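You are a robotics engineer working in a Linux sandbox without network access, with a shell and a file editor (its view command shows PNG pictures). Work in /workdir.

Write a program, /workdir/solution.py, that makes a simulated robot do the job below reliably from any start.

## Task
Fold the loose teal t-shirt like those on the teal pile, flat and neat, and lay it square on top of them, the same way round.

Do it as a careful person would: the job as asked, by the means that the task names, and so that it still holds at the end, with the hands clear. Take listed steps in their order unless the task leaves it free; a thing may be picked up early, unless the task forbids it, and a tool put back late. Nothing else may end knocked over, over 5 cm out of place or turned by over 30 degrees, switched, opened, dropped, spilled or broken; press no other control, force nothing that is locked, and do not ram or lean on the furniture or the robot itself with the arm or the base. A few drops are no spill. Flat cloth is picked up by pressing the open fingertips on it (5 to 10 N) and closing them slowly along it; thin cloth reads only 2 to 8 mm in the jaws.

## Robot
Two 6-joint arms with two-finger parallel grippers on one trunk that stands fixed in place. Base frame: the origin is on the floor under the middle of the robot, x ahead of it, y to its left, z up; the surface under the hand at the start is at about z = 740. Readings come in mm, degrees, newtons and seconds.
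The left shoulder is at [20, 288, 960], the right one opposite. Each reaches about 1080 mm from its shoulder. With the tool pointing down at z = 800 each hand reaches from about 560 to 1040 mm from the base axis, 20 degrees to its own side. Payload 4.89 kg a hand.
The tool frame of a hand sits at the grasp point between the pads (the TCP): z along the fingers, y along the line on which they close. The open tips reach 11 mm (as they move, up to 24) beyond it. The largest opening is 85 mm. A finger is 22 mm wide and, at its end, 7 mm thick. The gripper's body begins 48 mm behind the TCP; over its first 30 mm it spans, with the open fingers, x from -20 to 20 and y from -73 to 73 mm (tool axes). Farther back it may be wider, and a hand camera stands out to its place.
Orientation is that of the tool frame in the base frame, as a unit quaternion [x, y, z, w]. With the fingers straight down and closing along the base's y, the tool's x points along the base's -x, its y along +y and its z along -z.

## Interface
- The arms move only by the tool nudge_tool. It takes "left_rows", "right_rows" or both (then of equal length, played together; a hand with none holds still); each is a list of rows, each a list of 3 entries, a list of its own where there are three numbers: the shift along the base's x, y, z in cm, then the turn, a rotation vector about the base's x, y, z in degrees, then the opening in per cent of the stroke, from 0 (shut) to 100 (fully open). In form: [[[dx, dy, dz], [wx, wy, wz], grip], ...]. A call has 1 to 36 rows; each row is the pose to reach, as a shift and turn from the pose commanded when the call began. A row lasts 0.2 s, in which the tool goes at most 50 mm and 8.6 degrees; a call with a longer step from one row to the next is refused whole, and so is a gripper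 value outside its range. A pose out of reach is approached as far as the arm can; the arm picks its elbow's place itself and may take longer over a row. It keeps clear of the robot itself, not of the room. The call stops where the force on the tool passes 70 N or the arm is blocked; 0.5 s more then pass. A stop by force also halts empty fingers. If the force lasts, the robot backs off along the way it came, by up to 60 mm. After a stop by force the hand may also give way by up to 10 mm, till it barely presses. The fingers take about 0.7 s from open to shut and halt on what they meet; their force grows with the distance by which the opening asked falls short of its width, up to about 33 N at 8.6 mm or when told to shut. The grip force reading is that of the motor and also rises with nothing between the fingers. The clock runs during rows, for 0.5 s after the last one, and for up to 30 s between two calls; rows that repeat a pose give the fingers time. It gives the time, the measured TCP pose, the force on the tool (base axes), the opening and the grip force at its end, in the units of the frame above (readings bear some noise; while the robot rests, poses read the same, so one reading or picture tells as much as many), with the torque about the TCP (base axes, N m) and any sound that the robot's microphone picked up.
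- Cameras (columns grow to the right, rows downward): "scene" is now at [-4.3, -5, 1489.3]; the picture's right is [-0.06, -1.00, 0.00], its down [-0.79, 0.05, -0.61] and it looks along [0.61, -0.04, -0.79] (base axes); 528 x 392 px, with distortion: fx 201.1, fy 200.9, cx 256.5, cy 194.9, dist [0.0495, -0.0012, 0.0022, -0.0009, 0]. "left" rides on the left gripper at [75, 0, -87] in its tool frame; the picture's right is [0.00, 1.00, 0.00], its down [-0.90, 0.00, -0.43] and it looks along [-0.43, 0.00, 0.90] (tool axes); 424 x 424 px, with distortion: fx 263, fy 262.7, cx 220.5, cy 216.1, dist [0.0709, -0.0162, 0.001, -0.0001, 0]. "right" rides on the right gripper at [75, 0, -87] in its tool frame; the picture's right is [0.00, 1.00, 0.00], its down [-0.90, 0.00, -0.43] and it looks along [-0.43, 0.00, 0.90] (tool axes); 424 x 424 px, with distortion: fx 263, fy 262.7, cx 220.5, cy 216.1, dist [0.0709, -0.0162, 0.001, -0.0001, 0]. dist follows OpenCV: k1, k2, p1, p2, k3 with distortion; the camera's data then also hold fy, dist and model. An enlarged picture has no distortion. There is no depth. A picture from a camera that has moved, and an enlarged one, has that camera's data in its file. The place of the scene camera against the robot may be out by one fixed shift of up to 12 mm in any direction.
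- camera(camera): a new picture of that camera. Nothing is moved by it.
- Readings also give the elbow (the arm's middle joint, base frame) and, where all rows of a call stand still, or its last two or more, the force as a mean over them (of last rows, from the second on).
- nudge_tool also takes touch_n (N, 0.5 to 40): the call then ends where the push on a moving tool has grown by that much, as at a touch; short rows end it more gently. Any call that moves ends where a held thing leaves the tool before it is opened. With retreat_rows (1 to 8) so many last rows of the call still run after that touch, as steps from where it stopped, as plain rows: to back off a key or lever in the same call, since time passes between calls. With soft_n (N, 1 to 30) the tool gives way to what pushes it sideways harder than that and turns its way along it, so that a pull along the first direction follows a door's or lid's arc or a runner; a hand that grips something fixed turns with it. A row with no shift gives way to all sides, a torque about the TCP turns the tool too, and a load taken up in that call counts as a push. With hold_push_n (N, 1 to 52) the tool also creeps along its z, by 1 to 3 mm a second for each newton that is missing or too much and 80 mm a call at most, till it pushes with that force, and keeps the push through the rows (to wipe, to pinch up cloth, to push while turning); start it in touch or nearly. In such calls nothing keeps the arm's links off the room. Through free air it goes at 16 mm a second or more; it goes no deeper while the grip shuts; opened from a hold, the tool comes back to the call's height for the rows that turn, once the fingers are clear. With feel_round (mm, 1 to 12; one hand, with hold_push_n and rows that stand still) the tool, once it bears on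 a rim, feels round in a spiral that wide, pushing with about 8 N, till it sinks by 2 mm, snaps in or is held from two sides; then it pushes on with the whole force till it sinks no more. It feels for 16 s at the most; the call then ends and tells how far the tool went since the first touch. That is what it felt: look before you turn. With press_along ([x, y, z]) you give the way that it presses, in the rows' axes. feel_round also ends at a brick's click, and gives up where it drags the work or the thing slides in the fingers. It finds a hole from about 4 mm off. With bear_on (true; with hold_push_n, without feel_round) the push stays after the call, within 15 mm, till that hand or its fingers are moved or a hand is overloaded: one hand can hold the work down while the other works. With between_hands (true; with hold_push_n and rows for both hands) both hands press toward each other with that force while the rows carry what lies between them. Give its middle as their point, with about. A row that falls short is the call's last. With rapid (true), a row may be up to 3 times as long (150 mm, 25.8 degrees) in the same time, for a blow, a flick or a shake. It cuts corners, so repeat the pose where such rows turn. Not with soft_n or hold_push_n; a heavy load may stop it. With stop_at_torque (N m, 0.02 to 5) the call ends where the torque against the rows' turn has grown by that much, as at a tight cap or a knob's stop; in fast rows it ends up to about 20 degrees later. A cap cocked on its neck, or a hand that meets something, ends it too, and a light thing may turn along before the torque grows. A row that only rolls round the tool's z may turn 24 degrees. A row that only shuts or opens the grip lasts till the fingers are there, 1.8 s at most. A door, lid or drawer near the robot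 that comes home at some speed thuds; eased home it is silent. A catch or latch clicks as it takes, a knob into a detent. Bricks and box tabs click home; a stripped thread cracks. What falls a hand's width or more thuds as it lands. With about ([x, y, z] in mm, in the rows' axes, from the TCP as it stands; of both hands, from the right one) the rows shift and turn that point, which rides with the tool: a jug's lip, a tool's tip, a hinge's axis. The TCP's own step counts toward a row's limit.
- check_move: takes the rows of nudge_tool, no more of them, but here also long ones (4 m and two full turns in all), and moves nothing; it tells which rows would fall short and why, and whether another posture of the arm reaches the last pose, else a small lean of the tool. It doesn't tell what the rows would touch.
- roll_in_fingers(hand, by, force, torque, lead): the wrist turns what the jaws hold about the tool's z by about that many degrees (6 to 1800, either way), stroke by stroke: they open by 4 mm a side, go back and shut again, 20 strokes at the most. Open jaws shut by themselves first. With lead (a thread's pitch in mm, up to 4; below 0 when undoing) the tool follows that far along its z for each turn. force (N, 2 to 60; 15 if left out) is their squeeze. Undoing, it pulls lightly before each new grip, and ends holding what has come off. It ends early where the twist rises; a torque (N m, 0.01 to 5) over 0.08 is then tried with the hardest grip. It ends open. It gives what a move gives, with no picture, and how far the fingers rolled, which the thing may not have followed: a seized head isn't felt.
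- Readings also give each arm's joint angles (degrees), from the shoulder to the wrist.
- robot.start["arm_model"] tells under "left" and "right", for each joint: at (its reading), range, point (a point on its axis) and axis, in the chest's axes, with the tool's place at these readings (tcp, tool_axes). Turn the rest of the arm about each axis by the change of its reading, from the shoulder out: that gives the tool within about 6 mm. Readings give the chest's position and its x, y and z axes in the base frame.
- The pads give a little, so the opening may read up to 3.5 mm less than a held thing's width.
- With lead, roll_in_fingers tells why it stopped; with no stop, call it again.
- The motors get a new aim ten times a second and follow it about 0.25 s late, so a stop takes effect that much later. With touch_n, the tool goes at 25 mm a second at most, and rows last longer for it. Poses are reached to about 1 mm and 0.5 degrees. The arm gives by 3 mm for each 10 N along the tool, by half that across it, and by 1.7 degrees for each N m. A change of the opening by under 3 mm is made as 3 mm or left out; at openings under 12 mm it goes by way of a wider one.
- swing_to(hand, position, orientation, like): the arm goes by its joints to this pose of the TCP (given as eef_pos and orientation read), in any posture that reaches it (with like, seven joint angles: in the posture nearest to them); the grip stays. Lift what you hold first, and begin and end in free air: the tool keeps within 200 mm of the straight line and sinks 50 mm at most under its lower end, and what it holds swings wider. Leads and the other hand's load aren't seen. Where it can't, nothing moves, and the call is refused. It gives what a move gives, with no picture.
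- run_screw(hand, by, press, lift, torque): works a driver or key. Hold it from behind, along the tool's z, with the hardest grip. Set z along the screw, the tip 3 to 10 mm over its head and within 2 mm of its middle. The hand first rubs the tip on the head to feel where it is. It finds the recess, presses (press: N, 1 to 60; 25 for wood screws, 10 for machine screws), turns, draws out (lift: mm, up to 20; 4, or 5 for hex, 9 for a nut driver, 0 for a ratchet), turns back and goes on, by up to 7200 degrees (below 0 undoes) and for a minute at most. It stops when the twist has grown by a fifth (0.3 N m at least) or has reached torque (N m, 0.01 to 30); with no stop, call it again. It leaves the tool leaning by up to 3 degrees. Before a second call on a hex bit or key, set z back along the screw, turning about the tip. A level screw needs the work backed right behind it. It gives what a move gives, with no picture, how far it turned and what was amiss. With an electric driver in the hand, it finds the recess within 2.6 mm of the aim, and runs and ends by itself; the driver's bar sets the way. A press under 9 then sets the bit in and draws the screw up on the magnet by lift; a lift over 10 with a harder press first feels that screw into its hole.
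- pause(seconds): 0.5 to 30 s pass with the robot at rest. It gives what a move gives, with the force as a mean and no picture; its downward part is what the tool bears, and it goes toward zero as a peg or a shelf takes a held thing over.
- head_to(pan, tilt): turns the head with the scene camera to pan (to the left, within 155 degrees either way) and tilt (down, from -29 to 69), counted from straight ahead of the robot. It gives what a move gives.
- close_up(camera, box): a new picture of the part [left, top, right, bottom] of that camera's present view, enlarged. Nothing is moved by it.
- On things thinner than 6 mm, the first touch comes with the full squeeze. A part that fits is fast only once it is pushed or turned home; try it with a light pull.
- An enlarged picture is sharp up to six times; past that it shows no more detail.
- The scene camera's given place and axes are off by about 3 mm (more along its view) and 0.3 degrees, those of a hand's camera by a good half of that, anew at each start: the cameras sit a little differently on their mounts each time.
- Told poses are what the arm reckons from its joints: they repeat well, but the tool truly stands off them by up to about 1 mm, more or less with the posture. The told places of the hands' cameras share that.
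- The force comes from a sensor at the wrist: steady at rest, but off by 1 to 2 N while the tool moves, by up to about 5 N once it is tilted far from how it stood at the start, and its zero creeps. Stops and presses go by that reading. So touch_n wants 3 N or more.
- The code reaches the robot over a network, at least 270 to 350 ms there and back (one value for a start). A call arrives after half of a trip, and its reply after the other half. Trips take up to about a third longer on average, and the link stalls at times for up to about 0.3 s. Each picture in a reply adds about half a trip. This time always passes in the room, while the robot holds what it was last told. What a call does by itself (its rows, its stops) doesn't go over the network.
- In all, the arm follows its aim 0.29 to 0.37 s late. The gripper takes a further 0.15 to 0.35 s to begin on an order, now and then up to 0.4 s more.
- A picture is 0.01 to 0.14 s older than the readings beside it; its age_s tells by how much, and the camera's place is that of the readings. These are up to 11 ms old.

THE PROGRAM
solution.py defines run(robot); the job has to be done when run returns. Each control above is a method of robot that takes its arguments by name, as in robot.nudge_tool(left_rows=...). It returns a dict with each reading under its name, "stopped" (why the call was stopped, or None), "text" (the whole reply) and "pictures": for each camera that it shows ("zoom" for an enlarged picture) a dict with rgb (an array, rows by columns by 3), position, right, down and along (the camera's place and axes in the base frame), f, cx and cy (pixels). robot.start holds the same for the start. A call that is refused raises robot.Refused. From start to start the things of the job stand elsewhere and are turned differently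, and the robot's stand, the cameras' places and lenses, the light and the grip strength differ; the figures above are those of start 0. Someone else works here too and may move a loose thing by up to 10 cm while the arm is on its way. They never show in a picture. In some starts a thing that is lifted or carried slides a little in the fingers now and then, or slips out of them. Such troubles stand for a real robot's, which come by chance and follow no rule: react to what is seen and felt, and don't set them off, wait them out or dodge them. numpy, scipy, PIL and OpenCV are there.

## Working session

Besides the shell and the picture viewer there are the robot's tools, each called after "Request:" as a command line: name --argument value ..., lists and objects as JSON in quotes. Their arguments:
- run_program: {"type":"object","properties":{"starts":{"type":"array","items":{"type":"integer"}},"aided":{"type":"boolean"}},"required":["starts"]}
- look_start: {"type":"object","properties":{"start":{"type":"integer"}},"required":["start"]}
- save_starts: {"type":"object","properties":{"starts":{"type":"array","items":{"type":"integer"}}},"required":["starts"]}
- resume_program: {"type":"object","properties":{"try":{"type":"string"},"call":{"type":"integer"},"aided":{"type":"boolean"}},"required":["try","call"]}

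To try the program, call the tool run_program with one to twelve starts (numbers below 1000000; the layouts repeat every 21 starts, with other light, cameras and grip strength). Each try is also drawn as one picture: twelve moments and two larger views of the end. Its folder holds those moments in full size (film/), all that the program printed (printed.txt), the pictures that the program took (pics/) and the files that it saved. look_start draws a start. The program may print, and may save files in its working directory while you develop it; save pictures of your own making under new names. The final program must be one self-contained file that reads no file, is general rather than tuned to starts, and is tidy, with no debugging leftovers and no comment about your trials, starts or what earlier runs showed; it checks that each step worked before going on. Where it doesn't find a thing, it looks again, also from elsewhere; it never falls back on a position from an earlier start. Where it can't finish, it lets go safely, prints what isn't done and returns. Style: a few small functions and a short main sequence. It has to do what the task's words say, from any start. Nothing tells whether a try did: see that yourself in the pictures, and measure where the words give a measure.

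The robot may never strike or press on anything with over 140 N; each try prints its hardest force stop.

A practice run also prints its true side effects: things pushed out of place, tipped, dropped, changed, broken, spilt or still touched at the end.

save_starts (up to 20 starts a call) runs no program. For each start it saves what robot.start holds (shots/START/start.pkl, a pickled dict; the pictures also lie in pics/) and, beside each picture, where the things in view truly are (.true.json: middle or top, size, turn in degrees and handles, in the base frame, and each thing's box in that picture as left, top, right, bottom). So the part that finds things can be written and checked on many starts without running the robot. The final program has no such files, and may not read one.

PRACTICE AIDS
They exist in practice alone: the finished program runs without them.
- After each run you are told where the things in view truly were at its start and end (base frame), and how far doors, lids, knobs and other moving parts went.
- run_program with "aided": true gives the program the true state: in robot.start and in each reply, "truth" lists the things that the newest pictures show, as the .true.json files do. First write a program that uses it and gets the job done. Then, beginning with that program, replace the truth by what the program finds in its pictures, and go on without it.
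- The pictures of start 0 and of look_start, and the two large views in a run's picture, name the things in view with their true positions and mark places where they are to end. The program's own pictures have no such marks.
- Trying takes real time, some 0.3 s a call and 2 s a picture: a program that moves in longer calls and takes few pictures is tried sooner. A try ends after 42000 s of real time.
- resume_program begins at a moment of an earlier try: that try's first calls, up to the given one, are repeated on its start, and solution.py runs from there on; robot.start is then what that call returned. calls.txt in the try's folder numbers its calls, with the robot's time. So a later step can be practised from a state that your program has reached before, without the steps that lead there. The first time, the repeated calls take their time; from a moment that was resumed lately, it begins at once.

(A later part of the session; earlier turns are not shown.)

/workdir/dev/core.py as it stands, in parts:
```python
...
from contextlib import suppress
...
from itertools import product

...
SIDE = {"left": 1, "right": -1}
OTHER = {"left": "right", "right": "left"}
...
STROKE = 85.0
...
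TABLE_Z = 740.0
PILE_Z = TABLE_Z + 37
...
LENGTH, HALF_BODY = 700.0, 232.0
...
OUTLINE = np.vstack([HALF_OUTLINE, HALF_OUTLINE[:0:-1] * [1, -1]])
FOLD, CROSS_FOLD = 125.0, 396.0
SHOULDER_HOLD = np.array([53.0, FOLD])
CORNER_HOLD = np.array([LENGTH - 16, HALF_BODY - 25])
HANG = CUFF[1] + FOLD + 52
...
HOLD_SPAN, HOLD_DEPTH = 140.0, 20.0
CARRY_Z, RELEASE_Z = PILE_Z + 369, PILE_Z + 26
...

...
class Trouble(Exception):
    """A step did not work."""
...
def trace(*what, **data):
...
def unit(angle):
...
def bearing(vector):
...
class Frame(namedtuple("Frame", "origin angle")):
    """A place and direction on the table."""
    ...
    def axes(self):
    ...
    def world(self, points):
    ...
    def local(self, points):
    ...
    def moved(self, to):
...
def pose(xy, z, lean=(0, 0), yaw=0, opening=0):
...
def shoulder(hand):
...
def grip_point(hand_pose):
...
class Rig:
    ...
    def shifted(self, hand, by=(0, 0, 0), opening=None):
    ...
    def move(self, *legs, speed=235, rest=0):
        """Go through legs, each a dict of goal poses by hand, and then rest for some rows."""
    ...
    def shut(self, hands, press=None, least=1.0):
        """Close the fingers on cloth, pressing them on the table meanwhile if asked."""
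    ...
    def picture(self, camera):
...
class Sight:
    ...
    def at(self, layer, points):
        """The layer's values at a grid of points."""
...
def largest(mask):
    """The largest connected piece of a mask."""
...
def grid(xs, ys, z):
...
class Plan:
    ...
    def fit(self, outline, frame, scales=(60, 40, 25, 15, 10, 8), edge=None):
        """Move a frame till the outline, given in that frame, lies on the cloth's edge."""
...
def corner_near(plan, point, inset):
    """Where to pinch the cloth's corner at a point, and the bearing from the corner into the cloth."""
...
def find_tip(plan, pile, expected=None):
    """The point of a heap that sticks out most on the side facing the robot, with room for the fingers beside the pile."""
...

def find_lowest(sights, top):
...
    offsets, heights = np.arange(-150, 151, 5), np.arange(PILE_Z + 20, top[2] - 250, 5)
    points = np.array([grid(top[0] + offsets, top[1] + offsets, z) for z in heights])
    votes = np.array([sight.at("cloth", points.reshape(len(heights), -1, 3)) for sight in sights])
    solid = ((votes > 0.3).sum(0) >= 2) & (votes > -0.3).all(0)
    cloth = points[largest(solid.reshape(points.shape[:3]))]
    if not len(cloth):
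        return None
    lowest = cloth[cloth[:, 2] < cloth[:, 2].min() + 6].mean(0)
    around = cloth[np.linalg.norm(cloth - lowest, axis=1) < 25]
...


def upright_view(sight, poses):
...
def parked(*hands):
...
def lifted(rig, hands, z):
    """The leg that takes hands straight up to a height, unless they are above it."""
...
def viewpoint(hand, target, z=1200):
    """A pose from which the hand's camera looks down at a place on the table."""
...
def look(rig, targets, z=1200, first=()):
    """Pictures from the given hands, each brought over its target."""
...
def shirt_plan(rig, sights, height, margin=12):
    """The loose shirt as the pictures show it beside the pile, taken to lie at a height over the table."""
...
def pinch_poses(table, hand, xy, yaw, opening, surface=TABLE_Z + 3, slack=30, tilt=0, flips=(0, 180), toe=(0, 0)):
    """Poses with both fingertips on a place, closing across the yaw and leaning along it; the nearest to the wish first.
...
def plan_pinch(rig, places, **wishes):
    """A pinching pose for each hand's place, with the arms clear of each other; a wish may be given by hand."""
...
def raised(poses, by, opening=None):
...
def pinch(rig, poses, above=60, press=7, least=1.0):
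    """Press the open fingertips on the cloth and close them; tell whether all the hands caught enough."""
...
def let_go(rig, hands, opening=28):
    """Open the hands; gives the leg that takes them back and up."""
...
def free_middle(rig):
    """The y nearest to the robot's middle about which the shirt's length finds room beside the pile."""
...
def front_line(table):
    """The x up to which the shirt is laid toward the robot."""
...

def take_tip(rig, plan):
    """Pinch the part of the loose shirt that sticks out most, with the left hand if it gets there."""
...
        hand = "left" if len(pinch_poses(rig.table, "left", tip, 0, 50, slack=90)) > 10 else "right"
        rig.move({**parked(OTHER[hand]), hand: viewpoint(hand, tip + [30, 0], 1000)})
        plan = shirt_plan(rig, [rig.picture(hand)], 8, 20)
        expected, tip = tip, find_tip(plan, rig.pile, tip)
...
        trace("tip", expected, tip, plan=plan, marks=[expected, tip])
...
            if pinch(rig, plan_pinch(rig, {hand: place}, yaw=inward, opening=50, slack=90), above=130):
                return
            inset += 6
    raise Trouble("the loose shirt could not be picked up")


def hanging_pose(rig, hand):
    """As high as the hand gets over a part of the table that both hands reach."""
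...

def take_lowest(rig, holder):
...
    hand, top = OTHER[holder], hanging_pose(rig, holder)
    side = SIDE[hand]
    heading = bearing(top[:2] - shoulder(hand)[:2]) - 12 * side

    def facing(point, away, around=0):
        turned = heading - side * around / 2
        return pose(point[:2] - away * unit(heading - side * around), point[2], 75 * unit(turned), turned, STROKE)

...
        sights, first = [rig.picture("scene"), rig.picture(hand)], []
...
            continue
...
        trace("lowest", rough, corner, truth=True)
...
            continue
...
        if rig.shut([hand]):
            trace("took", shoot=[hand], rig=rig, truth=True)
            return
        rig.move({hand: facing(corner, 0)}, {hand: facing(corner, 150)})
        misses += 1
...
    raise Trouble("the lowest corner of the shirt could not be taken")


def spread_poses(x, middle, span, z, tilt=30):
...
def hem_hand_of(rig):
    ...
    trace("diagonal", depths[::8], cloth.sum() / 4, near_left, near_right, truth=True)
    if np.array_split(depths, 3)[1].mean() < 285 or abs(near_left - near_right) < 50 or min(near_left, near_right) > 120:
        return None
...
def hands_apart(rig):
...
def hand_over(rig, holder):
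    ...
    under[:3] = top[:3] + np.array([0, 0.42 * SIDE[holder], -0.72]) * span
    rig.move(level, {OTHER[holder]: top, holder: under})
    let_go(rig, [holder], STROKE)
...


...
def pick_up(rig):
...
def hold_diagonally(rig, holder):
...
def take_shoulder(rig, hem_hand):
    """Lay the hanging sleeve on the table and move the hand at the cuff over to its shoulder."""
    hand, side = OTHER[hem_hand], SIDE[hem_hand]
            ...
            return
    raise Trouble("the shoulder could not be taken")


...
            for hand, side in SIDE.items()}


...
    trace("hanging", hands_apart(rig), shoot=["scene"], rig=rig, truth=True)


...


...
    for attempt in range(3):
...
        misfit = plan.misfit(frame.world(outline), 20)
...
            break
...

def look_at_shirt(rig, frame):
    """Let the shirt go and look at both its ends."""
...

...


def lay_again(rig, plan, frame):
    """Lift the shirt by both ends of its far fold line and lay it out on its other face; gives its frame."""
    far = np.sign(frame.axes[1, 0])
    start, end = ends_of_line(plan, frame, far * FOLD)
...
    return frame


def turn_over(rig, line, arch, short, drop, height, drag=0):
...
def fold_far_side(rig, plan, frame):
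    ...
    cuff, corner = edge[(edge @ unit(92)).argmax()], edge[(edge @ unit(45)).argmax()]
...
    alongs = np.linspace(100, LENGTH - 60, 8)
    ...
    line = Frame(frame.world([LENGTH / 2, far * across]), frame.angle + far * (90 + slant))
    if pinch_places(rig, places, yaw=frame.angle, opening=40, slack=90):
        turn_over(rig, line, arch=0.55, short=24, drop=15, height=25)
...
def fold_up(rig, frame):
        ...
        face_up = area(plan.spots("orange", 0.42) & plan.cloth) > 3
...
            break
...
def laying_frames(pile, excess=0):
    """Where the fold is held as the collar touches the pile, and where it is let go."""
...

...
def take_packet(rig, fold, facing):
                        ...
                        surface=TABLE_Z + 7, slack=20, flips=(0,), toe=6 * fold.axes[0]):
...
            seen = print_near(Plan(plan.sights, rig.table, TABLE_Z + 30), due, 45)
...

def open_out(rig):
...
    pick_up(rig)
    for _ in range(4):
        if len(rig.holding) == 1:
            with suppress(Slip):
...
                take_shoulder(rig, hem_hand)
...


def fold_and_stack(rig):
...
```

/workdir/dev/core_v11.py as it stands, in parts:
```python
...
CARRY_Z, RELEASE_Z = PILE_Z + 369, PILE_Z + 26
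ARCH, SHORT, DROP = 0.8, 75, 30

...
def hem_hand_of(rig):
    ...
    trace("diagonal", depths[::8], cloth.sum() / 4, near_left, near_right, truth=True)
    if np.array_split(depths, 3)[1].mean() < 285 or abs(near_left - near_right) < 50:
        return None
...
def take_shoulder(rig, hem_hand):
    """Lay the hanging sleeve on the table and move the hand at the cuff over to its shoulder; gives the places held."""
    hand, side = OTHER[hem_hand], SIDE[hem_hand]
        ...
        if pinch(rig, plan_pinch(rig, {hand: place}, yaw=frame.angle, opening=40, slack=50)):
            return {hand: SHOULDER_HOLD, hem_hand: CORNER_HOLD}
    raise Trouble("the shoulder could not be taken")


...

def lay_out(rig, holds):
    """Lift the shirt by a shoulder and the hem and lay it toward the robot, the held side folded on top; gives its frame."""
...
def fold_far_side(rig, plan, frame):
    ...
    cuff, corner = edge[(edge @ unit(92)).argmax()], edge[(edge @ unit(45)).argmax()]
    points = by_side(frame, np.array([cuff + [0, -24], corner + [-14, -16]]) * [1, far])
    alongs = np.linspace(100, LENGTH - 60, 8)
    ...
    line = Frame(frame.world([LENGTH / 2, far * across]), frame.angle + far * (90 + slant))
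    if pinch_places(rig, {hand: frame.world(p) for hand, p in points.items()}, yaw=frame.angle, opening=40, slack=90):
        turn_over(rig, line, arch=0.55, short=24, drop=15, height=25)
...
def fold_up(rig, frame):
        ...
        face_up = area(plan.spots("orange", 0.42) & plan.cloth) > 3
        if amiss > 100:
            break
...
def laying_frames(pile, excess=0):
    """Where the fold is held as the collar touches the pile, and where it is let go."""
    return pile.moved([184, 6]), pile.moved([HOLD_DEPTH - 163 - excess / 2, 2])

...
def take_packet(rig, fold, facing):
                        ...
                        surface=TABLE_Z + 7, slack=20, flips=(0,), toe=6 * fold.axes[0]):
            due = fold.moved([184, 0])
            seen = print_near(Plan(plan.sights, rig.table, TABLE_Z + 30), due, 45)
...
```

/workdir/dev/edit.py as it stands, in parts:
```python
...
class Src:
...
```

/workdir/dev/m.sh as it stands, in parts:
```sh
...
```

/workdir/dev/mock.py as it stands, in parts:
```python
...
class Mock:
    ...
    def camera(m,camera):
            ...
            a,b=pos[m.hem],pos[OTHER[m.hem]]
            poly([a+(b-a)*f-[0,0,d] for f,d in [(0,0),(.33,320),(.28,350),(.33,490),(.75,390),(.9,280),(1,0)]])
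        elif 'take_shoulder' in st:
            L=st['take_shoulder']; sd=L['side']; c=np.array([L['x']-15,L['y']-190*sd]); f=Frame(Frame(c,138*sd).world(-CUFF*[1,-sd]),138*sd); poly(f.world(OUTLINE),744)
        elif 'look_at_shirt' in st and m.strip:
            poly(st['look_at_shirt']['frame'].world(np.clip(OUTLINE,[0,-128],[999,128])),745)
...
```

```bash
cd /workdir/dev; cat > e4.py <<'E'
from edit import Src
s=Src()
s.func('find_lowest','''
def find_lowest(sights, top):
    """Where to take the lowest corner of the cloth that hangs from a point, or None."""
    offsets, heights = np.arange(-150, 151, 5), np.arange(PILE_Z + 20, top[2] - 250, 5)
    points = np.array([grid(top[0] + offsets, top[1] + offsets, z) for z in heights])
    votes = np.array([sight.at("cloth", points.reshape(len(heights), -1, 3)) for sight in sights])
    solid = ((votes > 0.3).sum(0) >= 2) & (votes > -0.3).all(0)
    cloth = points[largest(solid.reshape(points.shape[:3]))]
    if not len(cloth):
        return None
    lowest = cloth[cloth[:, 2] < cloth[:, 2].min() + 6].mean(0)
    around = cloth[np.linalg.norm(cloth - lowest, axis=1) < 25]
    return np.array([*(lowest[:2] + around[:, :2].mean(0)) / 2, lowest[2] + 20], float) if len(around) else None
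''')
s.func('take_tip','''
def take_tip(rig, plan):
    """Pinch the part of the loose shirt that sticks out most, with the left hand if it gets there."""
    tip, inset = find_tip(plan, rig.pile), 7
    for attempt in range(6):
        hand = "left" if len(pinch_poses(rig.table, "left", tip, 0, 50, slack=90)) > 10 else "right"
        rig.move({**parked(OTHER[hand]), hand: viewpoint(hand, tip + [30, 0], 1000)})
        plan = shirt_plan(rig, [rig.picture(hand)], 8, 20)
        expected, tip = tip, find_tip(plan, rig.pile, tip)
        place, inward = corner_near(plan, tip, inset)
        poses = pinch_poses(rig.table, hand, place, inward, 50, slack=90)
        trace("tip", expected, tip, plan=plan, marks=[expected, tip])
        if np.linalg.norm(tip - expected) < 110 + 60 * attempt and len(poses):
            if pinch(rig, plan_pinch(rig, {hand: place}, yaw=inward, opening=50, slack=90), above=130):
                return
            inset += 6
    raise Trouble("the loose shirt could not be picked up")
''')
s.func('take_lowest','''
def take_lowest(rig, holder):
    """Let the shirt hang from one hand and take its lowest corner with the other, once that has come to rest."""
    hand, top = OTHER[holder], hanging_pose(rig, holder)
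    side = SIDE[hand]
    heading = bearing(top[:2] - shoulder(hand)[:2]) - 12 * side

    def facing(point, away, around=0):
        turned = heading - side * around / 2
        return pose(point[:2] - away * unit(heading - side * around), point[2], 75 * unit(turned), turned, STROKE)

    guess, first, misses = top[:3] + [*20 * unit(top[5]), -760], [lifted(rig, [holder], 1000)], 0
    for attempt in range(7):
        rig.move(*first, {holder: top, hand: facing(guess, 230, 42)}, rest=8)
        sights, first = [rig.picture("scene"), rig.picture(hand)], []
        rough = find_lowest(sights, top)
        if rough is None:
            guess[2] = top[2] - (590, 450, 760)[attempt % 3]
            continue
        guess[2] = rough[2]
        rig.move({hand: facing(rough, 130)})
        corner = find_lowest(sights + [rig.picture(hand)], top)
        trace("lowest", rough, corner, truth=True)
        if corner is None or np.linalg.norm(corner - rough) > 50:
            continue
        rig.move({hand: facing(corner, 80)}, {hand: facing(corner, -2 - 12 * (misses % 2))}, speed=160)
        if rig.shut([hand]):
            trace("took", shoot=[hand], rig=rig, truth=True)
            return
        rig.move({hand: facing(corner, 0)}, {hand: facing(corner, 150)})
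        misses += 1
        top[5] += SIDE[holder] * (35 if misses % 4 else -105)
    raise Trouble("the lowest corner of the shirt could not be taken")
''')
s.sub('''mean() < 285 or abs(near_left - near_right) < 50:''','''mean() < 285 or abs(near_left - near_right) < 50 or min(near_left, near_right) > 120:''')
s.sub('''    rig.move(level, {OTHER[holder]: top, holder: under})
    let_go(rig, [holder], STROKE)
''','''    rig.move(level, {OTHER[holder]: top, holder: under})
    let_go(rig, [holder], STROKE)
    rig.move(rig.poses, rest=10)
''')
s.sub('''over to its shoulder; gives the places held."""''','''over to its shoulder."""''')
s.sub('''            return {hand: SHOULDER_HOLD, hem_hand: CORNER_HOLD}
    raise Trouble("the shoulder could not be taken")
''','''            return
    raise Trouble("the shoulder could not be taken")


def side_poses(rig, hem_hand, span, x, height, lean=0):
    """Poses that hold the shirt's side level and across the robot, over the free part of the table."""
    middle = free_middle(rig) + 19 * SIDE[hem_hand]
    return {hand: pose((x, middle + side * span / 2), TABLE_Z + height, (lean, 0), 90 * np.sign(rig.poses[hand][5] or 1))
            for hand, side in SIDE.items()}


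def hang_by_side(rig, poses):
    """Lift the shirt by a shoulder and the hem and let it come to rest."""
    rig.move({hand: rig.shifted(hand, (0, -8 * side, 1020 - rig.poses[hand][2])) for hand, side in SIDE.items()}, poses, rest=3)
    trace("hanging", hands_apart(rig), shoot=["scene"], rig=rig, truth=True)


def lay_away(rig, hem_hand):
    """Spread the shirt, held by a shoulder and the hem corner, away from the robot; gives its frame."""
    side, held = SIDE[hem_hand], CORNER_HOLD - SHOULDER_HOLD
    hands_at = partial(side_poses, rig, hem_hand, np.linalg.norm(held) + 14)
    start = max(front_line(rig.table), 400)
    hang_by_side(rig, hands_at(start, HANG + 12))
    rig.move(hands_at(start, HANG - 80), hands_at(min(start + 440, rig.table.far - 60), 45), speed=200)
    frame = Frame(rig.poses[OTHER[hem_hand]][:2], side * (90 + bearing(held)))
    return frame.moved(-SHOULDER_HOLD * [1, -side])


def take_hem(rig, hem_hand, frame):
    """Move the hand from the hem corner to the line on which that side is to be folded; tell whether it holds there."""
    far = -SIDE[hem_hand]
    crease = np.interp(OUTLINE[:, 0], *np.c_[SHOULDER_HOLD, CORNER_HOLD]) + 6
    outline = np.c_[OUTLINE[:, 0], far * np.minimum(OUTLINE[:, 1], crease)]
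    first = [let_go(rig, [hem_hand])]
    for attempt in range(3):
        plan = shirt_plan(rig, look(rig, {hem_hand: frame.world([LENGTH - 150, 0])}, first=first), 5)
        frame, first = plan.fit(outline, frame), []
        misfit = plan.misfit(frame.world(outline), 20)
        trace("spread", frame, misfit, plan=plan, outline=frame.world(outline), truth=True)
        if misfit > 400:
            break
        place = frame.world([ends_of_line(plan, frame, far * FOLD)[1] - 14 - 4 * attempt, far * FOLD])
        trace("hem", frame.local(place), [sides_at(plan, frame, a).round() for a in (400, 500, 600, 660)])
        if pinch(rig, plan_pinch(rig, {hem_hand: place}, yaw=frame.angle, opening=40)):
            return True
    return False


def lay_out(rig, hem_hand):
    """Lay the shirt, held at both ends of a fold line, toward the robot with that side folded on top; gives its frame."""
    side, front = SIDE[hem_hand], front_line(rig.table)
    span = np.linalg.norm(grip_point(rig.poses["left"]) - grip_point(rig.poses["right"]))
    hands_at = partial(side_poses, rig, hem_hand, span + STRETCH)
    hang_by_side(rig, hands_at(min(front + HANG - 12, 1020, rig.table.far - 50), HANG))
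    rig.move(raised(rig.poses, -25), hands_at(front + 20, 45, 25), hands_at(front, 34, 25), speed=200)
    frame = Frame(np.array([front + FOLD, free_middle(rig) - side * LENGTH / 2]), 90 * side)
    trace("laid", frame, span, rig=rig, truth=True)
    return frame
''')
# drop the old lay_out (the second one)
import re
i=s.s.index('def lay_out(rig, holds):'); j=s.s.index('def look_at_shirt(')
s.s=s.s[:i]+s.s[j:]
s.sub('from itertools import product','from functools import partial\nfrom itertools import product')
s.sub('ARCH, SHORT, DROP = 0.8, 75, 30','ARCH, SHORT, DROP, STRETCH = 0.8, 75, 30, 12')
s.func('lay_again','''
def lay_again(rig, plan, frame):
    """Lift the shirt by both ends of its far fold line and lay it out on its other face; gives its frame."""
    far = np.sign(frame.axes[1, 0])
    start, end = ends_of_line(plan, frame, far * FOLD)
    if pinch_places(rig, by_side(frame.world([(start + 15, far * FOLD), (end - 14, far * FOLD)])), yaw=frame.angle, opening=40):
        return lay_out(rig, "left" if far < 0 else "right")
    return frame
''')
s.func('by_side','''
def by_side(places):
    """Two places, each given to the hand on its side."""
    return dict(zip(SIDE, sorted(places, key=lambda place: -place[1])))
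''')
s.sub('''    points = by_side(frame, np.array([cuff + [0, -24], corner + [-14, -16]]) * [1, far])''','''    places = by_side(frame.world(np.array([cuff + [0, -24], corner + [-14, -16]]) * [1, far]))''')
s.sub('''pinch_places(rig, {hand: frame.world(p) for hand, p in points.items()}, yaw=frame.angle, opening=40, slack=90)''','''pinch_places(rig, places, yaw=frame.angle, opening=40, slack=90)''')
s.sub('if amiss > 100:','if amiss > 250:')
s.sub('return pile.moved([184, 6]), pile.moved([HOLD_DEPTH - 163 - excess / 2, 2])','return pile.moved([184, -2]), pile.moved([HOLD_DEPTH - 170 - excess / 2, 0])')
s.sub('due = fold.moved([184, 0])','due = fold.moved([188, 0])')
s.func('open_out','''
def open_out(rig):
    """Pick the shirt up and lay it out, going on from one hand whenever the other loses it; gives its frame."""
    pick_up(rig)
    for _ in range(4):
        if len(rig.holding) == 1:
            with suppress(Slip):
                hem_hand = hold_diagonally(rig, *rig.holding)
                take_shoulder(rig, hem_hand)
                if take_hem(rig, hem_hand, lay_away(rig, hem_hand)):
                    return lay_out(rig, hem_hand)
    raise Trouble("the shirt could not be spread out")
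''')
s.save()
E
python e4.py && python -c "import core"; grep -n "hanging\|laid\|one side\|TROUBLE" ../runs/011_start214/log.txt | cut -c1-200; grep -n -B8 -A6 "\] hanging" ../runs/011_start214/log.txt | cut -c1-260 | tail -40
```

```text
63:[56 144s 8717] hanging 650.18
66:[57 150s 8913] laid Frame([ 465. -235.],90.0)
72:[61 157s 9058] one side Frame([ 460. -253.],89.0) 0.00
77:[65 170s 9420] hanging 637.40
80:[66 176s 9608] laid Frame([ 465. -235.],90.0)
86:[70 183s 9704] one side Frame([ 455. -228.],89.9) 0.00
55-[49 121s 7916]   . l[350, 426, 845, 0, 0, -50] w4.4 F[0.0, -0.7, -0.2] r[350, -311, 846, 0, 0, 50] w4.4 F[0.0, 1.3, -0.3]
56-[50 123s 7984]   . l[350, 426, 845, 0, 0, -50] w4.4 F[-0.1, 0.1, -0.1] r[350, -311, 846, 0, 0, 50] w85.1 F[-0.1, 0.1, 0.2]
57-[51 127s 8097]   . l[349, 426, 845, 0, 0, -50] w4.4 F[0.1, -0.1, -0.3] r[633, 48, 1100, 7, 3, 0] w85.1 F[-1.6, -0.1, 0.4]
58-[52 127s 8110] cuff [-100.3 -307.3] Frame([ 549. -238.],126.2)
59-[52 127s 8110]     T {'centre': [441, 33, 751], 'corners': [[285, -294, 769], [612, -186, 742], [731, 132, 746], [334, 446, 830]], 'top_z': 857.0, 'own_corners': [[623, 151, 742], [334, 443, 841], [730, 106, 745], [307, -299, 749]], 'lies_open': 0.56, 'neck
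60-[53 131s 8212]   . l[350, 426, 845, 0, 0, -50] w4.4 F[-0.1, -0.3, -0.2] r[618, -122, 766, 0, 0, -54] w39.6 F[-0.9, 0.0, 0.4]
61-[54 138s 8460]   . l[349, 426, 846, 0, 0, -50] w4.4 F[-0.1, 0.0, -0.1] r[619, -122, 766, 0, 0, -54] w4.8 F[-1.8, 0.0, 6.9]
62-[55 144s 8705]   . l[870, 456, 1362, 36, 0, -90] w4.4 F[-1.2, -2.1, 0.6] r[870, -189, 1276, 30, 0, -90] w3.9 F[-2.2, 0.6, -0.6]
63:[56 144s 8717] hanging 650.18
64-[56 144s 8717]     T {'centre': [876, 105, 1113], 'corners': [[871, 478, 1356], [875, -229, 1215], [875, -229, 1215], [879, 480, 1349]], 'top_z': 1372.0, 'own_corners': [[878, 455, 938], [871, 478, 1356], [896, -20, 1082], [846, -59, 789]], 'lies_open': 0.1
65-[57 150s 8913]   . l[409, 456, 774, 8, 6, -90] w4.4 F[-0.9, 0.1, 1.1] r[340, -189, 774, 19, -2, -90] w4.4 F[-0.7, 0.6, 0.6]
66-[57 150s 8913] laid Frame([ 465. -235.],90.0)
67-[57 150s 8913]     T {'centre': [513, 94, 746], 'corners': [[362, 452, 743], [347, -210, 752], [823, -80, 742], [709, 434, 742]], 'top_z': 787.0, 'own_corners': [[697, 436, 742], [408, 479, 772], [533, -35, 751], [813, -88, 742]], 'lies_open': 0.71, 'neck':
68-[58 152s 8982]   . l[410, 456, 774, 9, 6, -90] w28.3 F[-0.5, 0.1, 0.5] r[340, -189, 774, 19, -2, -90] w28.3 F[-1.5, -0.7, 0.0]
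69-[59 157s 9054]   . l[440, 325, 1201, 1, 0, 0] w85.1 F[-0.2, 0.1, -0.4] r[441, -96, 1200, 1, 0, 0] w85.1 F[-0.6, 0.2, -0.2]
70-[61 157s 9058] both sides Frame([ 452. -255.],87.2) 704.31
71-[61 157s 9058]     T {'centre': [511, 94, 745], 'corners': [[359, 449, 754], [344, -205, 748], [822, -81, 742], [709, 434, 742]], 'top_z': 778.0, 'own_corners': [[697, 436, 742], [426, 463, 755], [534, -33, 750], [813, -88, 742]], 'lies_open': 0.73, 'neck':
72-[61 157s 9058] one side Frame([ 460. -253.],89.0) 0.00
73-[61 157s 9058]     T {'centre': [511, 94, 745], 'corners': [[359, 449, 754], [344, -205, 748], [822, -81, 742], [709, 434, 742]], 'top_z': 778.0, 'own_corners': [[697, 436, 742], [426, 463, 755], [534, -33, 750], [813, -88, 742]], 'lies_open': 0.73, 'neck':
74-[62 162s 9083]   . l[597, 426, 766, 0, 0, 89] w40.0 F[-0.3, 0.1, 0.4] r[586, -197, 766, 0, 0, 89] w39.6 F[-0.5, 0.5, 0.8]
75-[63 165s 9201]   . l[598, 426, 767, 0, 0, 89] w3.2 F[0.5, -0.3, 6.6] r[586, -197, 767, 0, 0, 89] w3.7 F[-0.2, -0.5, 7.0]
76-[64 170s 9406]   . l[869, 453, 1277, 24, 0, 90] w2.8 F[-0.8, -0.9, 0.0] r[869, -185, 1277, 30, 0, 90] w3.7 F[-2.9, 0.7, -0.8]
77:[65 170s 9420] hanging 637.40
78-[65 170s 9420]     T {'centre': [881, 101, 1082], 'corners': [[873, 466, 911], [876, -226, 1065], [880, -224, 1222], [905, 465, 1165]], 'top_z': 1268.0, 'own_corners': [[895, 465, 1173], [873, 466, 911], [858, -66, 788], [903, -86, 1044]], 'lies_open': 0.1,
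79-[66 176s 9608]   . l[341, 453, 775, -5, 0, 90] w2.8 F[0.7, 0.0, 1.1] r[340, -184, 775, 19, 0, 90] w3.7 F[-1.2, 0.2, 0.8]
80-[66 176s 9608] laid Frame([ 465. -235.],90.0)
81-[66 176s 9608]     T {'centre': [508, 106, 745], 'corners': [[339, 468, 750], [351, -209, 742], [807, -49, 744], [695, 475, 743]], 'top_z': 765.0, 'own_corners': [[417, 467, 747], [668, 474, 742], [798, -57, 746], [558, -81, 748]], 'lies_open': 0.72, 'neck'
82-[67 178s 9663]   . l[341, 453, 774, -5, 0, 90] w28.1 F[0.0, 0.4, 0.2] r[340, -184, 775, 19, 0, 90] w27.6 F[-1.7, -0.5, 0.4]
83-[68 183s 9699]   . l[440, 325, 1200, 1, 0, 0] w85.1 F[-0.3, 0.5, -0.2] r[440, -95, 1200, 1, 0, 0] w84.9 F[-0.5, 0.1, -0.2]
```

```bash
cd /workdir/dev; python - <<'E'
s=open('mock.py').read()
if "'take_hem' in st" not in s:
    s=s.replace("""        elif 'look_at_shirt' in st and m.strip:""","""        elif 'take_hem' in st:
            L=st['take_hem']; poly(L['frame'].moved([5,4]).world(L['outline']),745)
        elif 'look_at_shirt' in st and m.strip:""")
    open('mock.py','w').write(s)
E
time FACES=[0,1] sh m.sh; cat /tmp/mock/0_0/log.txt | cut -c1-200 | sed -n 20,50p
```

```text
0 0 Trouble: the shirt did not open out
Trouble: the shirt did not open out
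Trouble: the shirt did not open out
Trouble: the shirt did not open out
Not done: the shirt does not lie neatly folded on the pile.
518 (101, 'put_down')
0 1 Trouble: the shirt did not open out
Trouble: the shirt did not open out
Trouble: the shirt did not open out
Trouble: the shirt did not open out
Not done: the shirt does not lie neatly folded on the pile.
518 (101, 'put_down')
1 0 Trouble: the shirt did not open out
Trouble: the shirt did not open out
Trouble: the shirt did not open out
Trouble: the shirt did not open out
Not done: the shirt does not lie neatly folded on the pile.
528 (42, 'take_tip')
1 1 Trouble: the shirt did not open out
Trouble: the shirt did not open out
Trouble: the shirt did not open out
Trouble: the shirt did not open out
Not done: the shirt does not lie neatly folded on the pile.
528 (42, 'take_tip')
2 0 Trouble: the shirt did not open out
Trouble: the shirt did not open out
Trouble: the shirt did not open out
Trouble: the shirt did not open out
Not done: the shirt does not lie neatly folded on the pile.
534 (101, 'put_down')
2 1 Trouble: the shirt did not open out
Trouble: the shirt did not open out
Trouble: the shirt did not open out
Trouble: the shirt did not open out
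Not done: the shirt does not lie neatly folded on the pile.
534 (101, 'put_down')
3 0 Trouble: the shirt did not open out
Trouble: the shirt did not open out
Trouble: the shirt did not open out
Trouble: the shirt did not open out
Not done: the shirt does not lie neatly folded on the pile.
530 (101, 'put_down')
3 1 Trouble: the shirt did not open out
Trouble: the shirt did not open out
Trouble: the shirt did not open out
Trouble: the shirt did not open out
Not done: the shirt does not lie neatly folded on the pile.
530 (101, 'put_down')
4 0 Trouble: the shirt did not open out
Trouble: the shirt did not open out
Trouble: the shirt did not open out
Trouble: the shirt did not open out
Not done: the shirt does not lie neatly folded on the pile.
522 (101, 'put_down')
4 1 Trouble: the shirt did not open out
Trouble: the shirt did not open out
Trouble: the shirt did not open out
Trouble: the shirt did not open out
Not done: the shirt does not lie neatly folded on the pile.
522 (101, 'put_down')
5 0 Trouble: the shirt did not open out
Trouble: the shirt did not open out
Trouble: the shirt did not open out
Trouble: the shirt did not open out
Not done: the shirt does not lie neatly folded on the pile.
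516 (101, 'put_down')
5 1 Trouble: the shirt did not open out
Trouble: the shirt did not open out
Trouble: the shirt did not open out
Trouble: the shirt did not open out
Not done: the shirt does not lie neatly folded on the pile.
516 (101, 'put_down')
6 0 Trouble: the shirt did not open out
Trouble: the shirt did not open out
Trouble: the shirt did not open out
Trouble: the shirt did not open out
Not done: the shirt does not lie neatly folded on the pile.
519 (101, 'put_down')
6 1 Trouble: the shirt did not open out
Trouble: the shirt did not open out
Trouble: the shirt did not open out
Trouble: the shirt did not open out
Not done: the shirt does not lie neatly folded on the pile.
519 (101, 'put_down')
7 0 Trouble: the shirt did not open out
Trouble: the shirt did not open out
Trouble: the shirt did not open out
Trouble: the shirt did not open out
Not done: the shirt does not lie neatly folded on the pile.
521 (101, 'put_down')
7 1 Trouble: the shirt did not open out
Trouble: the shirt did not open out
Trouble: the shirt did not open out
Trouble: the shirt did not open out
Not done: the shirt does not lie neatly folded on the pile.
521 (101, 'put_down')
8 0 Trouble: the shirt did not open out
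Trouble: the shirt did not open out
Trouble: the shirt did not open out
Trouble: the shirt did not open out
Not done: the shirt does not lie neatly folded on the pile.
527 (101, 'put_down')
8 1 Trouble: the shirt did not open out
Trouble: the shirt did not open out
Trouble: the shirt did not open out
Trouble: the shirt did not open out
Not done: the shirt does not lie neatly folded on the pile.
527 (101, 'put_down')
9 0 Trouble: the shirt did not open out
Trouble: the shirt did not open out
Trouble: the shirt did not open out
Trouble: the shirt did not open out
Not done: the shirt does not lie neatly folded on the pile.
529 (101, 'put_down')
9 1 Trouble: the shirt did not open out
Trouble: the shirt did not open out
Trouble: the shirt did not open out
Trouble: the shirt did not open out
Not done: the shirt does not lie neatly folded on the pile.
529 (101, 'put_down')
10 0 Trouble: the shirt did not open out
Trouble: the shirt did not open out
Trouble: the shirt did not open out
Trouble: the shirt did not open out
Not done: the shirt does not lie neatly folded on the pile.
520 (84, 'take_tip')
10 1 Trouble: the shirt did not open out
Trouble: the shirt did not open out
Trouble: the shirt did not open out
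Trouble: the shirt did not open out
Not done: the shirt does not lie neatly folded on the pile.
520 (84, 'take_tip')
11 0 Trouble: the shirt did not open out
Trouble: the shirt did not open out
Trouble: the shirt did not open out
Trouble: the shirt did not open out
Not done: the shirt does not lie neatly folded on the pile.
516 (101, 'put_down')
11 1 Trouble: the shirt did not open out
Trouble: the shirt did not open out
Trouble: the shirt did not open out
Trouble: the shirt did not open out
Not done: the shirt does not lie neatly folded on the pile.
516 (101, 'put_down')
12 0 Trouble: the shirt did not open out
Trouble: the shirt did not open out
Trouble: the shirt did not open out
Trouble: the shirt did not open out
Not done: the shirt does not lie neatly folded on the pile.
520 (101, 'put_down')
12 1 Trouble: the shirt did not open out
Trouble: the shirt did not open out
Trouble: the shirt did not open out
Trouble: the shirt did not open out
Not done: the shirt does not lie neatly folded on the pile.
520 (101, 'put_down')
13 0 Trouble: the shirt did not open out
Trouble: the shirt did not open out
Trouble: the shirt did not open out
Trouble: the shirt did not open out
Not done: the shirt does not lie neatly folded on the pile.
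531 (101, 'put_down')
13 1 Trouble: the shirt did not open out
Trouble: the shirt did not open out
Trouble: the shirt did not open out
Trouble: the shirt did not open out
Not done: the shirt does not lie neatly folded on the pile.
531 (101, 'put_down')
14 0 Trouble: the shirt did not open out
Trouble: the shirt did not open out
Trouble: the shirt did not open out
Trouble: the shirt did not open out
Not done: the shirt does not lie neatly folded on the pile.
538 (59, 'take_tip')
14 1 Trouble: the shirt did not open out
Trouble: the shirt did not open out
Trouble: the shirt did not open out
Trouble: the shirt did not open out
Not done: the shirt does not lie neatly folded on the pile.
538 (59, 'take_tip')
15 0 Trouble: the shirt did not open out
Trouble: the shirt did not open out
Trouble: the shirt did not open out
Trouble: the shirt did not open out
Not done: the shirt does not lie neatly folded on the pile.
520 (101, 'put_down')
15 1 Trouble: the shirt did not open out
Trouble: the shirt did not open out
Trouble: the shirt did not open out
Trouble: the shirt did not open out
Not done: the shirt does not lie neatly folded on the pile.
520 (101, 'put_down')
16 0 Trouble: the shirt did not open out
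Trouble: the shirt did not open out
Trouble: the shirt did not open out
Trouble: the shirt did not open out
Not done: the shirt does not lie neatly folded on the pile.
528 (101, 'put_down')
16 1 Trouble: the shirt did not open out
Trouble: the shirt did not open out
Trouble: the shirt did not open out
Trouble: the shirt did not open out
Not done: the shirt does not lie neatly folded on the pile.
528 (101, 'put_down')
17 0 Trouble: the shirt did not open out
Trouble: the shirt did not open out
Trouble: the shirt did not open out
Trouble: the shirt did not open out
Not done: the shirt does not lie neatly folded on the pile.
540 (20, 'take_lowest')
17 1 Trouble: the shirt did not open out
Trouble: the shirt did not open out
Trouble: the shirt did not open out
Trouble: the shirt did not open out
Not done: the shirt does not lie neatly folded on the pile.
540 (20, 'take_lowest')
18 0 Trouble: the shirt did not open out
Trouble: the shirt did not open out
Trouble: the shirt did not open out
Trouble: the shirt did not open out
Not done: the shirt does not lie neatly folded on the pile.
519 (101, 'put_down')
18 1 Trouble: the shirt did not open out
Trouble: the shirt did not open out
Trouble: the shirt did not open out
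Trouble: the shirt did not open out
Not done: the shirt does not lie neatly folded on the pile.
519 (101, 'put_down')
19 0 Trouble: the shirt did not open out
Trouble: the shirt did not open out
Trouble: the shirt did not open out
Trouble: the shirt did not open out
Not done: the shirt does not lie neatly folded on the pile.
520 (101, 'put_down')
19 1 Trouble: the shirt did not open out
Trouble: the shirt did not open out
Trouble: the shirt did not open out
Trouble: the shirt did not open out
Not done: the shirt does not lie neatly folded on the pile.
520 (101, 'put_down')
[21 40s 1]   . l[600, 303, 1203, 39, -46, -50] w85.0 F[0.0, 0.0, 0.0] r[600, 0, 1723, 80, 42, 28] w4.2 F[0.0, 0.0, 0.0]
[22 43s 1]   . l[600, 303, 1203, 39, -46, -50] w85.0 F[0.0, 0.0, 0.0] r[600, 0, 1723, 80, 42, 28] w4.2 F[0.0, 0.0, 0.0]
[23 47s 1]   . l[625, 239, 963, 24, -65, -71] w85.0 F[0.0, 0.0, 0.0] r[600, 0, 1723, 80, 42, 28] w4.2 F[0.0, 0.0, 0.0]
[26 51s 1]   . l[528, 108, 1061, 48, -57, -50] w85.0 F[0.0, 0.0, 0.0] r[600, 0, 1723, 80, 42, 28] w4.2 F[0.0, 0.0, 0.0]
[27 51s 1] lowest [ 611.5    8.8 1060.8] [ 601.4    0.8 1061. ]
[28 53s 1]   . l[603, -1, 1061, 48, -57, -50] w85.0 F[0.0, 0.0, 0.0] r[600, 0, 1723, 80, 42, 28] w4.2 F[0.0, 0.0, 0.0]
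[29 54s 1]   . l[603, -1, 1061, 48, -57, -50] w4.2 F[0.0, 0.0, 0.0] r[600, 0, 1723, 80, 42, 28] w4.2 F[0.0, 0.0, 0.0]
[30 54s 1] took
[30 54s 1] span 662.13
[31 59s 1]   . l[830, 358, 1330, 25, -23, -50] w4.2 F[0.0, 0.0, 0.0] r[830, -314, 1330, 25, 23, 50] w4.2 F[0.0, 0.0, 0.0]
[32 62s 1]   . l[830, 380, 1330, 25, -23, -50] w4.2 F[0.0, 0.0, 0.0] r[830, -337, 1330, 25, 23, 50] w4.2 F[0.0, 0.0, 0.0]
[33 62s 1] diagonal [  0  50 105 160 210 365 480 465 455 440 430 415 405 395 355 315 250 100] 2164.00 142.50 306.88
[34 67s 1]   . l[600, 0, 1723, 80, -42, -28] w4.2 F[0.0, 0.0, 0.0] r[600, -301, 1207, 39, 46, 50] w4.2 F[0.0, 0.0, 0.0]
[35 68s 1]   . l[600, 0, 1723, 80, -42, -28] w4.2 F[0.0, 0.0, 0.0] r[600, -301, 1207, 39, 46, 50] w85.0 F[0.0, 0.0, 0.0]
[36 71s 1]   . l[600, 0, 1723, 80, -42, -28] w4.2 F[0.0, 0.0, 0.0] r[600, -301, 1207, 39, 46, 50] w85.0 F[0.0, 0.0, 0.0]
[37 75s 1]   . l[600, 0, 1723, 80, -42, -28] w4.2 F[0.0, 0.0, 0.0] r[625, -239, 963, 22, 66, 71] w85.0 F[0.0, 0.0, 0.0]
[40 79s 1]   . l[600, 0, 1723, 80, -42, -28] w4.2 F[0.0, 0.0, 0.0] r[524, -100, 1056, 48, 57, 50] w85.0 F[0.0, 0.0, 0.0]
[41 79s 1] lowest [ 608.1   -0.3 1055.8] [ 604.4    2.5 1056. ]
[42 81s 1]   . l[600, 0, 1723, 80, -42, -28] w4.2 F[0.0, 0.0, 0.0] r[606, 4, 1056, 48, 57, 50] w85.0 F[0.0, 0.0, 0.0]
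[43 82s 1]   . l[600, 0, 1723, 80, -42, -28] w4.2 F[0.0, 0.0, 0.0] r[606, 4, 1056, 48, 57, 50] w4.2 F[0.0, 0.0, 0.0]
[44 82s 1] took
[44 82s 1] span 667.12
[45 87s 1]   . l[830, 360, 1330, 25, -23, -50] w4.2 F[0.0, 0.0, 0.0] r[830, -317, 1330, 25, 23, 50] w4.2 F[0.0, 0.0, 0.0]
[46 90s 1]   . l[830, 383, 1330, 25, -23, -50] w4.2 F[0.0, 0.0, 0.0] r[830, -339, 1330, 25, 23, 50] w4.2 F[0.0, 0.0, 0.0]
[47 90s 1] diagonal [  0  50 105 155 210 265 480 465 455 445 430 415 405 395 355 315 275 120] 2175.50 142.19 306.88
[48 95s 1]   . l[600, 303, 1203, 39, -46, -50] w4.2 F[0.0, 0.0, 0.0] r[600, 0, 1723, 80, 42, 28] w4.2 F[0.0, 0.0, 0.0]
[49 96s 1]   . l[600, 303, 1203, 39, -46, -50] w85.0 F[0.0, 0.0, 0.0] r[600, 0, 1723, 80, 42, 28] w4.2 F[0.0, 0.0, 0.0]
[50 99s 1]   . l[600, 303, 1203, 39, -46, -50] w85.0 F[0.0, 0.0, 0.0] r[600, 0, 1723, 80, 42, 28] w4.2 F[0.0, 0.0, 0.0]
[51 103s 1]   . l[625, 239, 963, 24, -65, -71] w85.0 F[0.0, 0.0, 0.0] r[600, 0, 1723, 80, 42, 28] w4.2 F[0.0, 0.0, 0.0]
[54 106s 1]   . l[528, 108, 1061, 48, -57, -50] w85.0 F[0.0, 0.0, 0.0] r[600, 0, 1723, 80, 42, 28] w4.2 F[0.0, 0.0, 0.0]
[55 106s 2] lowest [ 611.5    8.8 1060.8] [ 601.4    0.8 1061. ]
real	2m5.341s
user	3m57.950s
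sys	0m6.497s
```

```bash
cd /workdir/dev; sed -i 's/\[(0,0),(.33,320),(.28,350),(.33,490),(.75,390),(.9,280),(1,0)\]/[(0,0),(.3,190),(.33,400),(.75,320),(.9,190),(1,0)]/' mock.py; time FACES=[0,1] sh m.sh | uniq | cut -c1-220 | head -70
```

```text
0 0 163 (29, 'turn_over') r:turn_over(body)
0 1 185 (21, 'fold_in_half')
1 0 push 1 225 push 0 -90 push 0 90 push 1 -225 217 (16, 'fold_in_half')
1 1 push 1 225 push 0 -90 push 0 90 push 1 -225 240 (25, 'look_at_pile')
2 0 160 (35, 'fold_in_half') l:hang_by_side(body) l:lay_away(toy)
2 1 182 (25, 'lay_on_pile') r:turn_over(body)
3 0 161 (25, 'fold_in_half') l:look_at_shirt(body) l:hang_by_side(body)
3 1 185 (26, 'turn_over') r:turn_over(body)
4 0 163 (29, 'turn_over') l:lay_on_pile(body) r:turn_over(body) l:lay_away(toy)
4 1 186 (26, 'turn_over') l:lay_on_pile(body) l:lay_away(toy) r:look_at_pile(body) r:turn_over(body) l:hang_by_side(toy)
5 0 push 1 135 push 1 -135 192 (29, 'turn_over') r:turn_over(body)
5 1 push 1 135 push 1 -135 214 (15, 'fold_in_half')
6 0 163 (24, 'check_stack') r:turn_over(body) r:check_stack(body) r:look_at_pile(body)
6 1 184 (24, 'check_stack') r:check_stack(body) r:look_at_pile(body) l:fold_in_half(body)
7 0 162 (29, 'bring_pile_near') l:lay_away(toy)
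7 1 183 (26, 'turn_over') r:turn_over(body) r:look_at_pile(body)
8 0 push 1 150 push 1 -150 190 (33, 'fold_in_half')
8 1 push 1 150 push 1 -150 215 (24, 'turn_over')
9 0 push 1 180 push 0 -135 push 0 135 push 1 -180 217 (29, 'fold_in_half') l:lay_away(toy)
9 1 push 1 180 push 0 -135 push 0 135 push 1 -180 238 (23, 'turn_over')
10 0 push 1 255 push 1 -255 193 (17, 'fold_in_half')
10 1 push 1 255 push 1 -255 217 (26, 'fold_in_half')
11 0 push 1 90 push 1 -90 191 (26, 'bring_pile_near') r:turn_over(body)
11 1 push 1 90 push 1 -90 212 (15, 'fold_in_half') l:turn_over(body)
12 0 164 (29, 'bring_pile_near') l:lay_away(toy)
12 1 186 (22, 'fold_in_half') l:hang_by_side(toy) l:lay_away(toy)
13 0 push 1 45 push 1 -45 190 (43, 'fold_in_half')
13 1 push 1 45 push 1 -45 213 (25, 'fold_in_half') r:turn_over(body)
14 0 push 1 345 push 0 -239 push 0 240 push 1 -345 225 (21, 'take_packet')
14 1 Trouble: the pile is out of both hands' reach
Trouble: the pile is out of both hands' reach
Not done: the shirt does not lie neatly folded on the pile.
469 (27, 'look_at_pile')
15 0 push 1 30 push 1 -30 188 (27, 'fold_in_half') l:hang_by_side(body) l:lay_away(toy)
15 1 push 1 30 push 1 -30 211 (25, 'turn_over') r:turn_over(body)
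16 0 push 1 90 push 1 -90 190 (29, 'fold_in_half')
16 1 push 1 90 push 1 -90 212 (25, 'turn_over')
17 0 push 1 225 push 1 -225 196 (20, 'take_lowest') l:fold_in_half(body) r:look_at_shirt(body)
17 1 push 1 225 push 1 -225 217 (20, 'take_lowest') l:fold_in_half(body) r:look_at_shirt(body) l:turn_over(body)
18 0 160 (28, 'turn_over') r:check_stack(body)
18 1 184 (29, 'turn_over') r:check_stack(body) r:turn_over(body)
19 0 160 (29, 'turn_over')
19 1 183 (27, 'turn_over') r:look_at_pile(body) r:turn_over(body)
real	0m55.578s
user	1m40.384s
sys	0m2.068s
```

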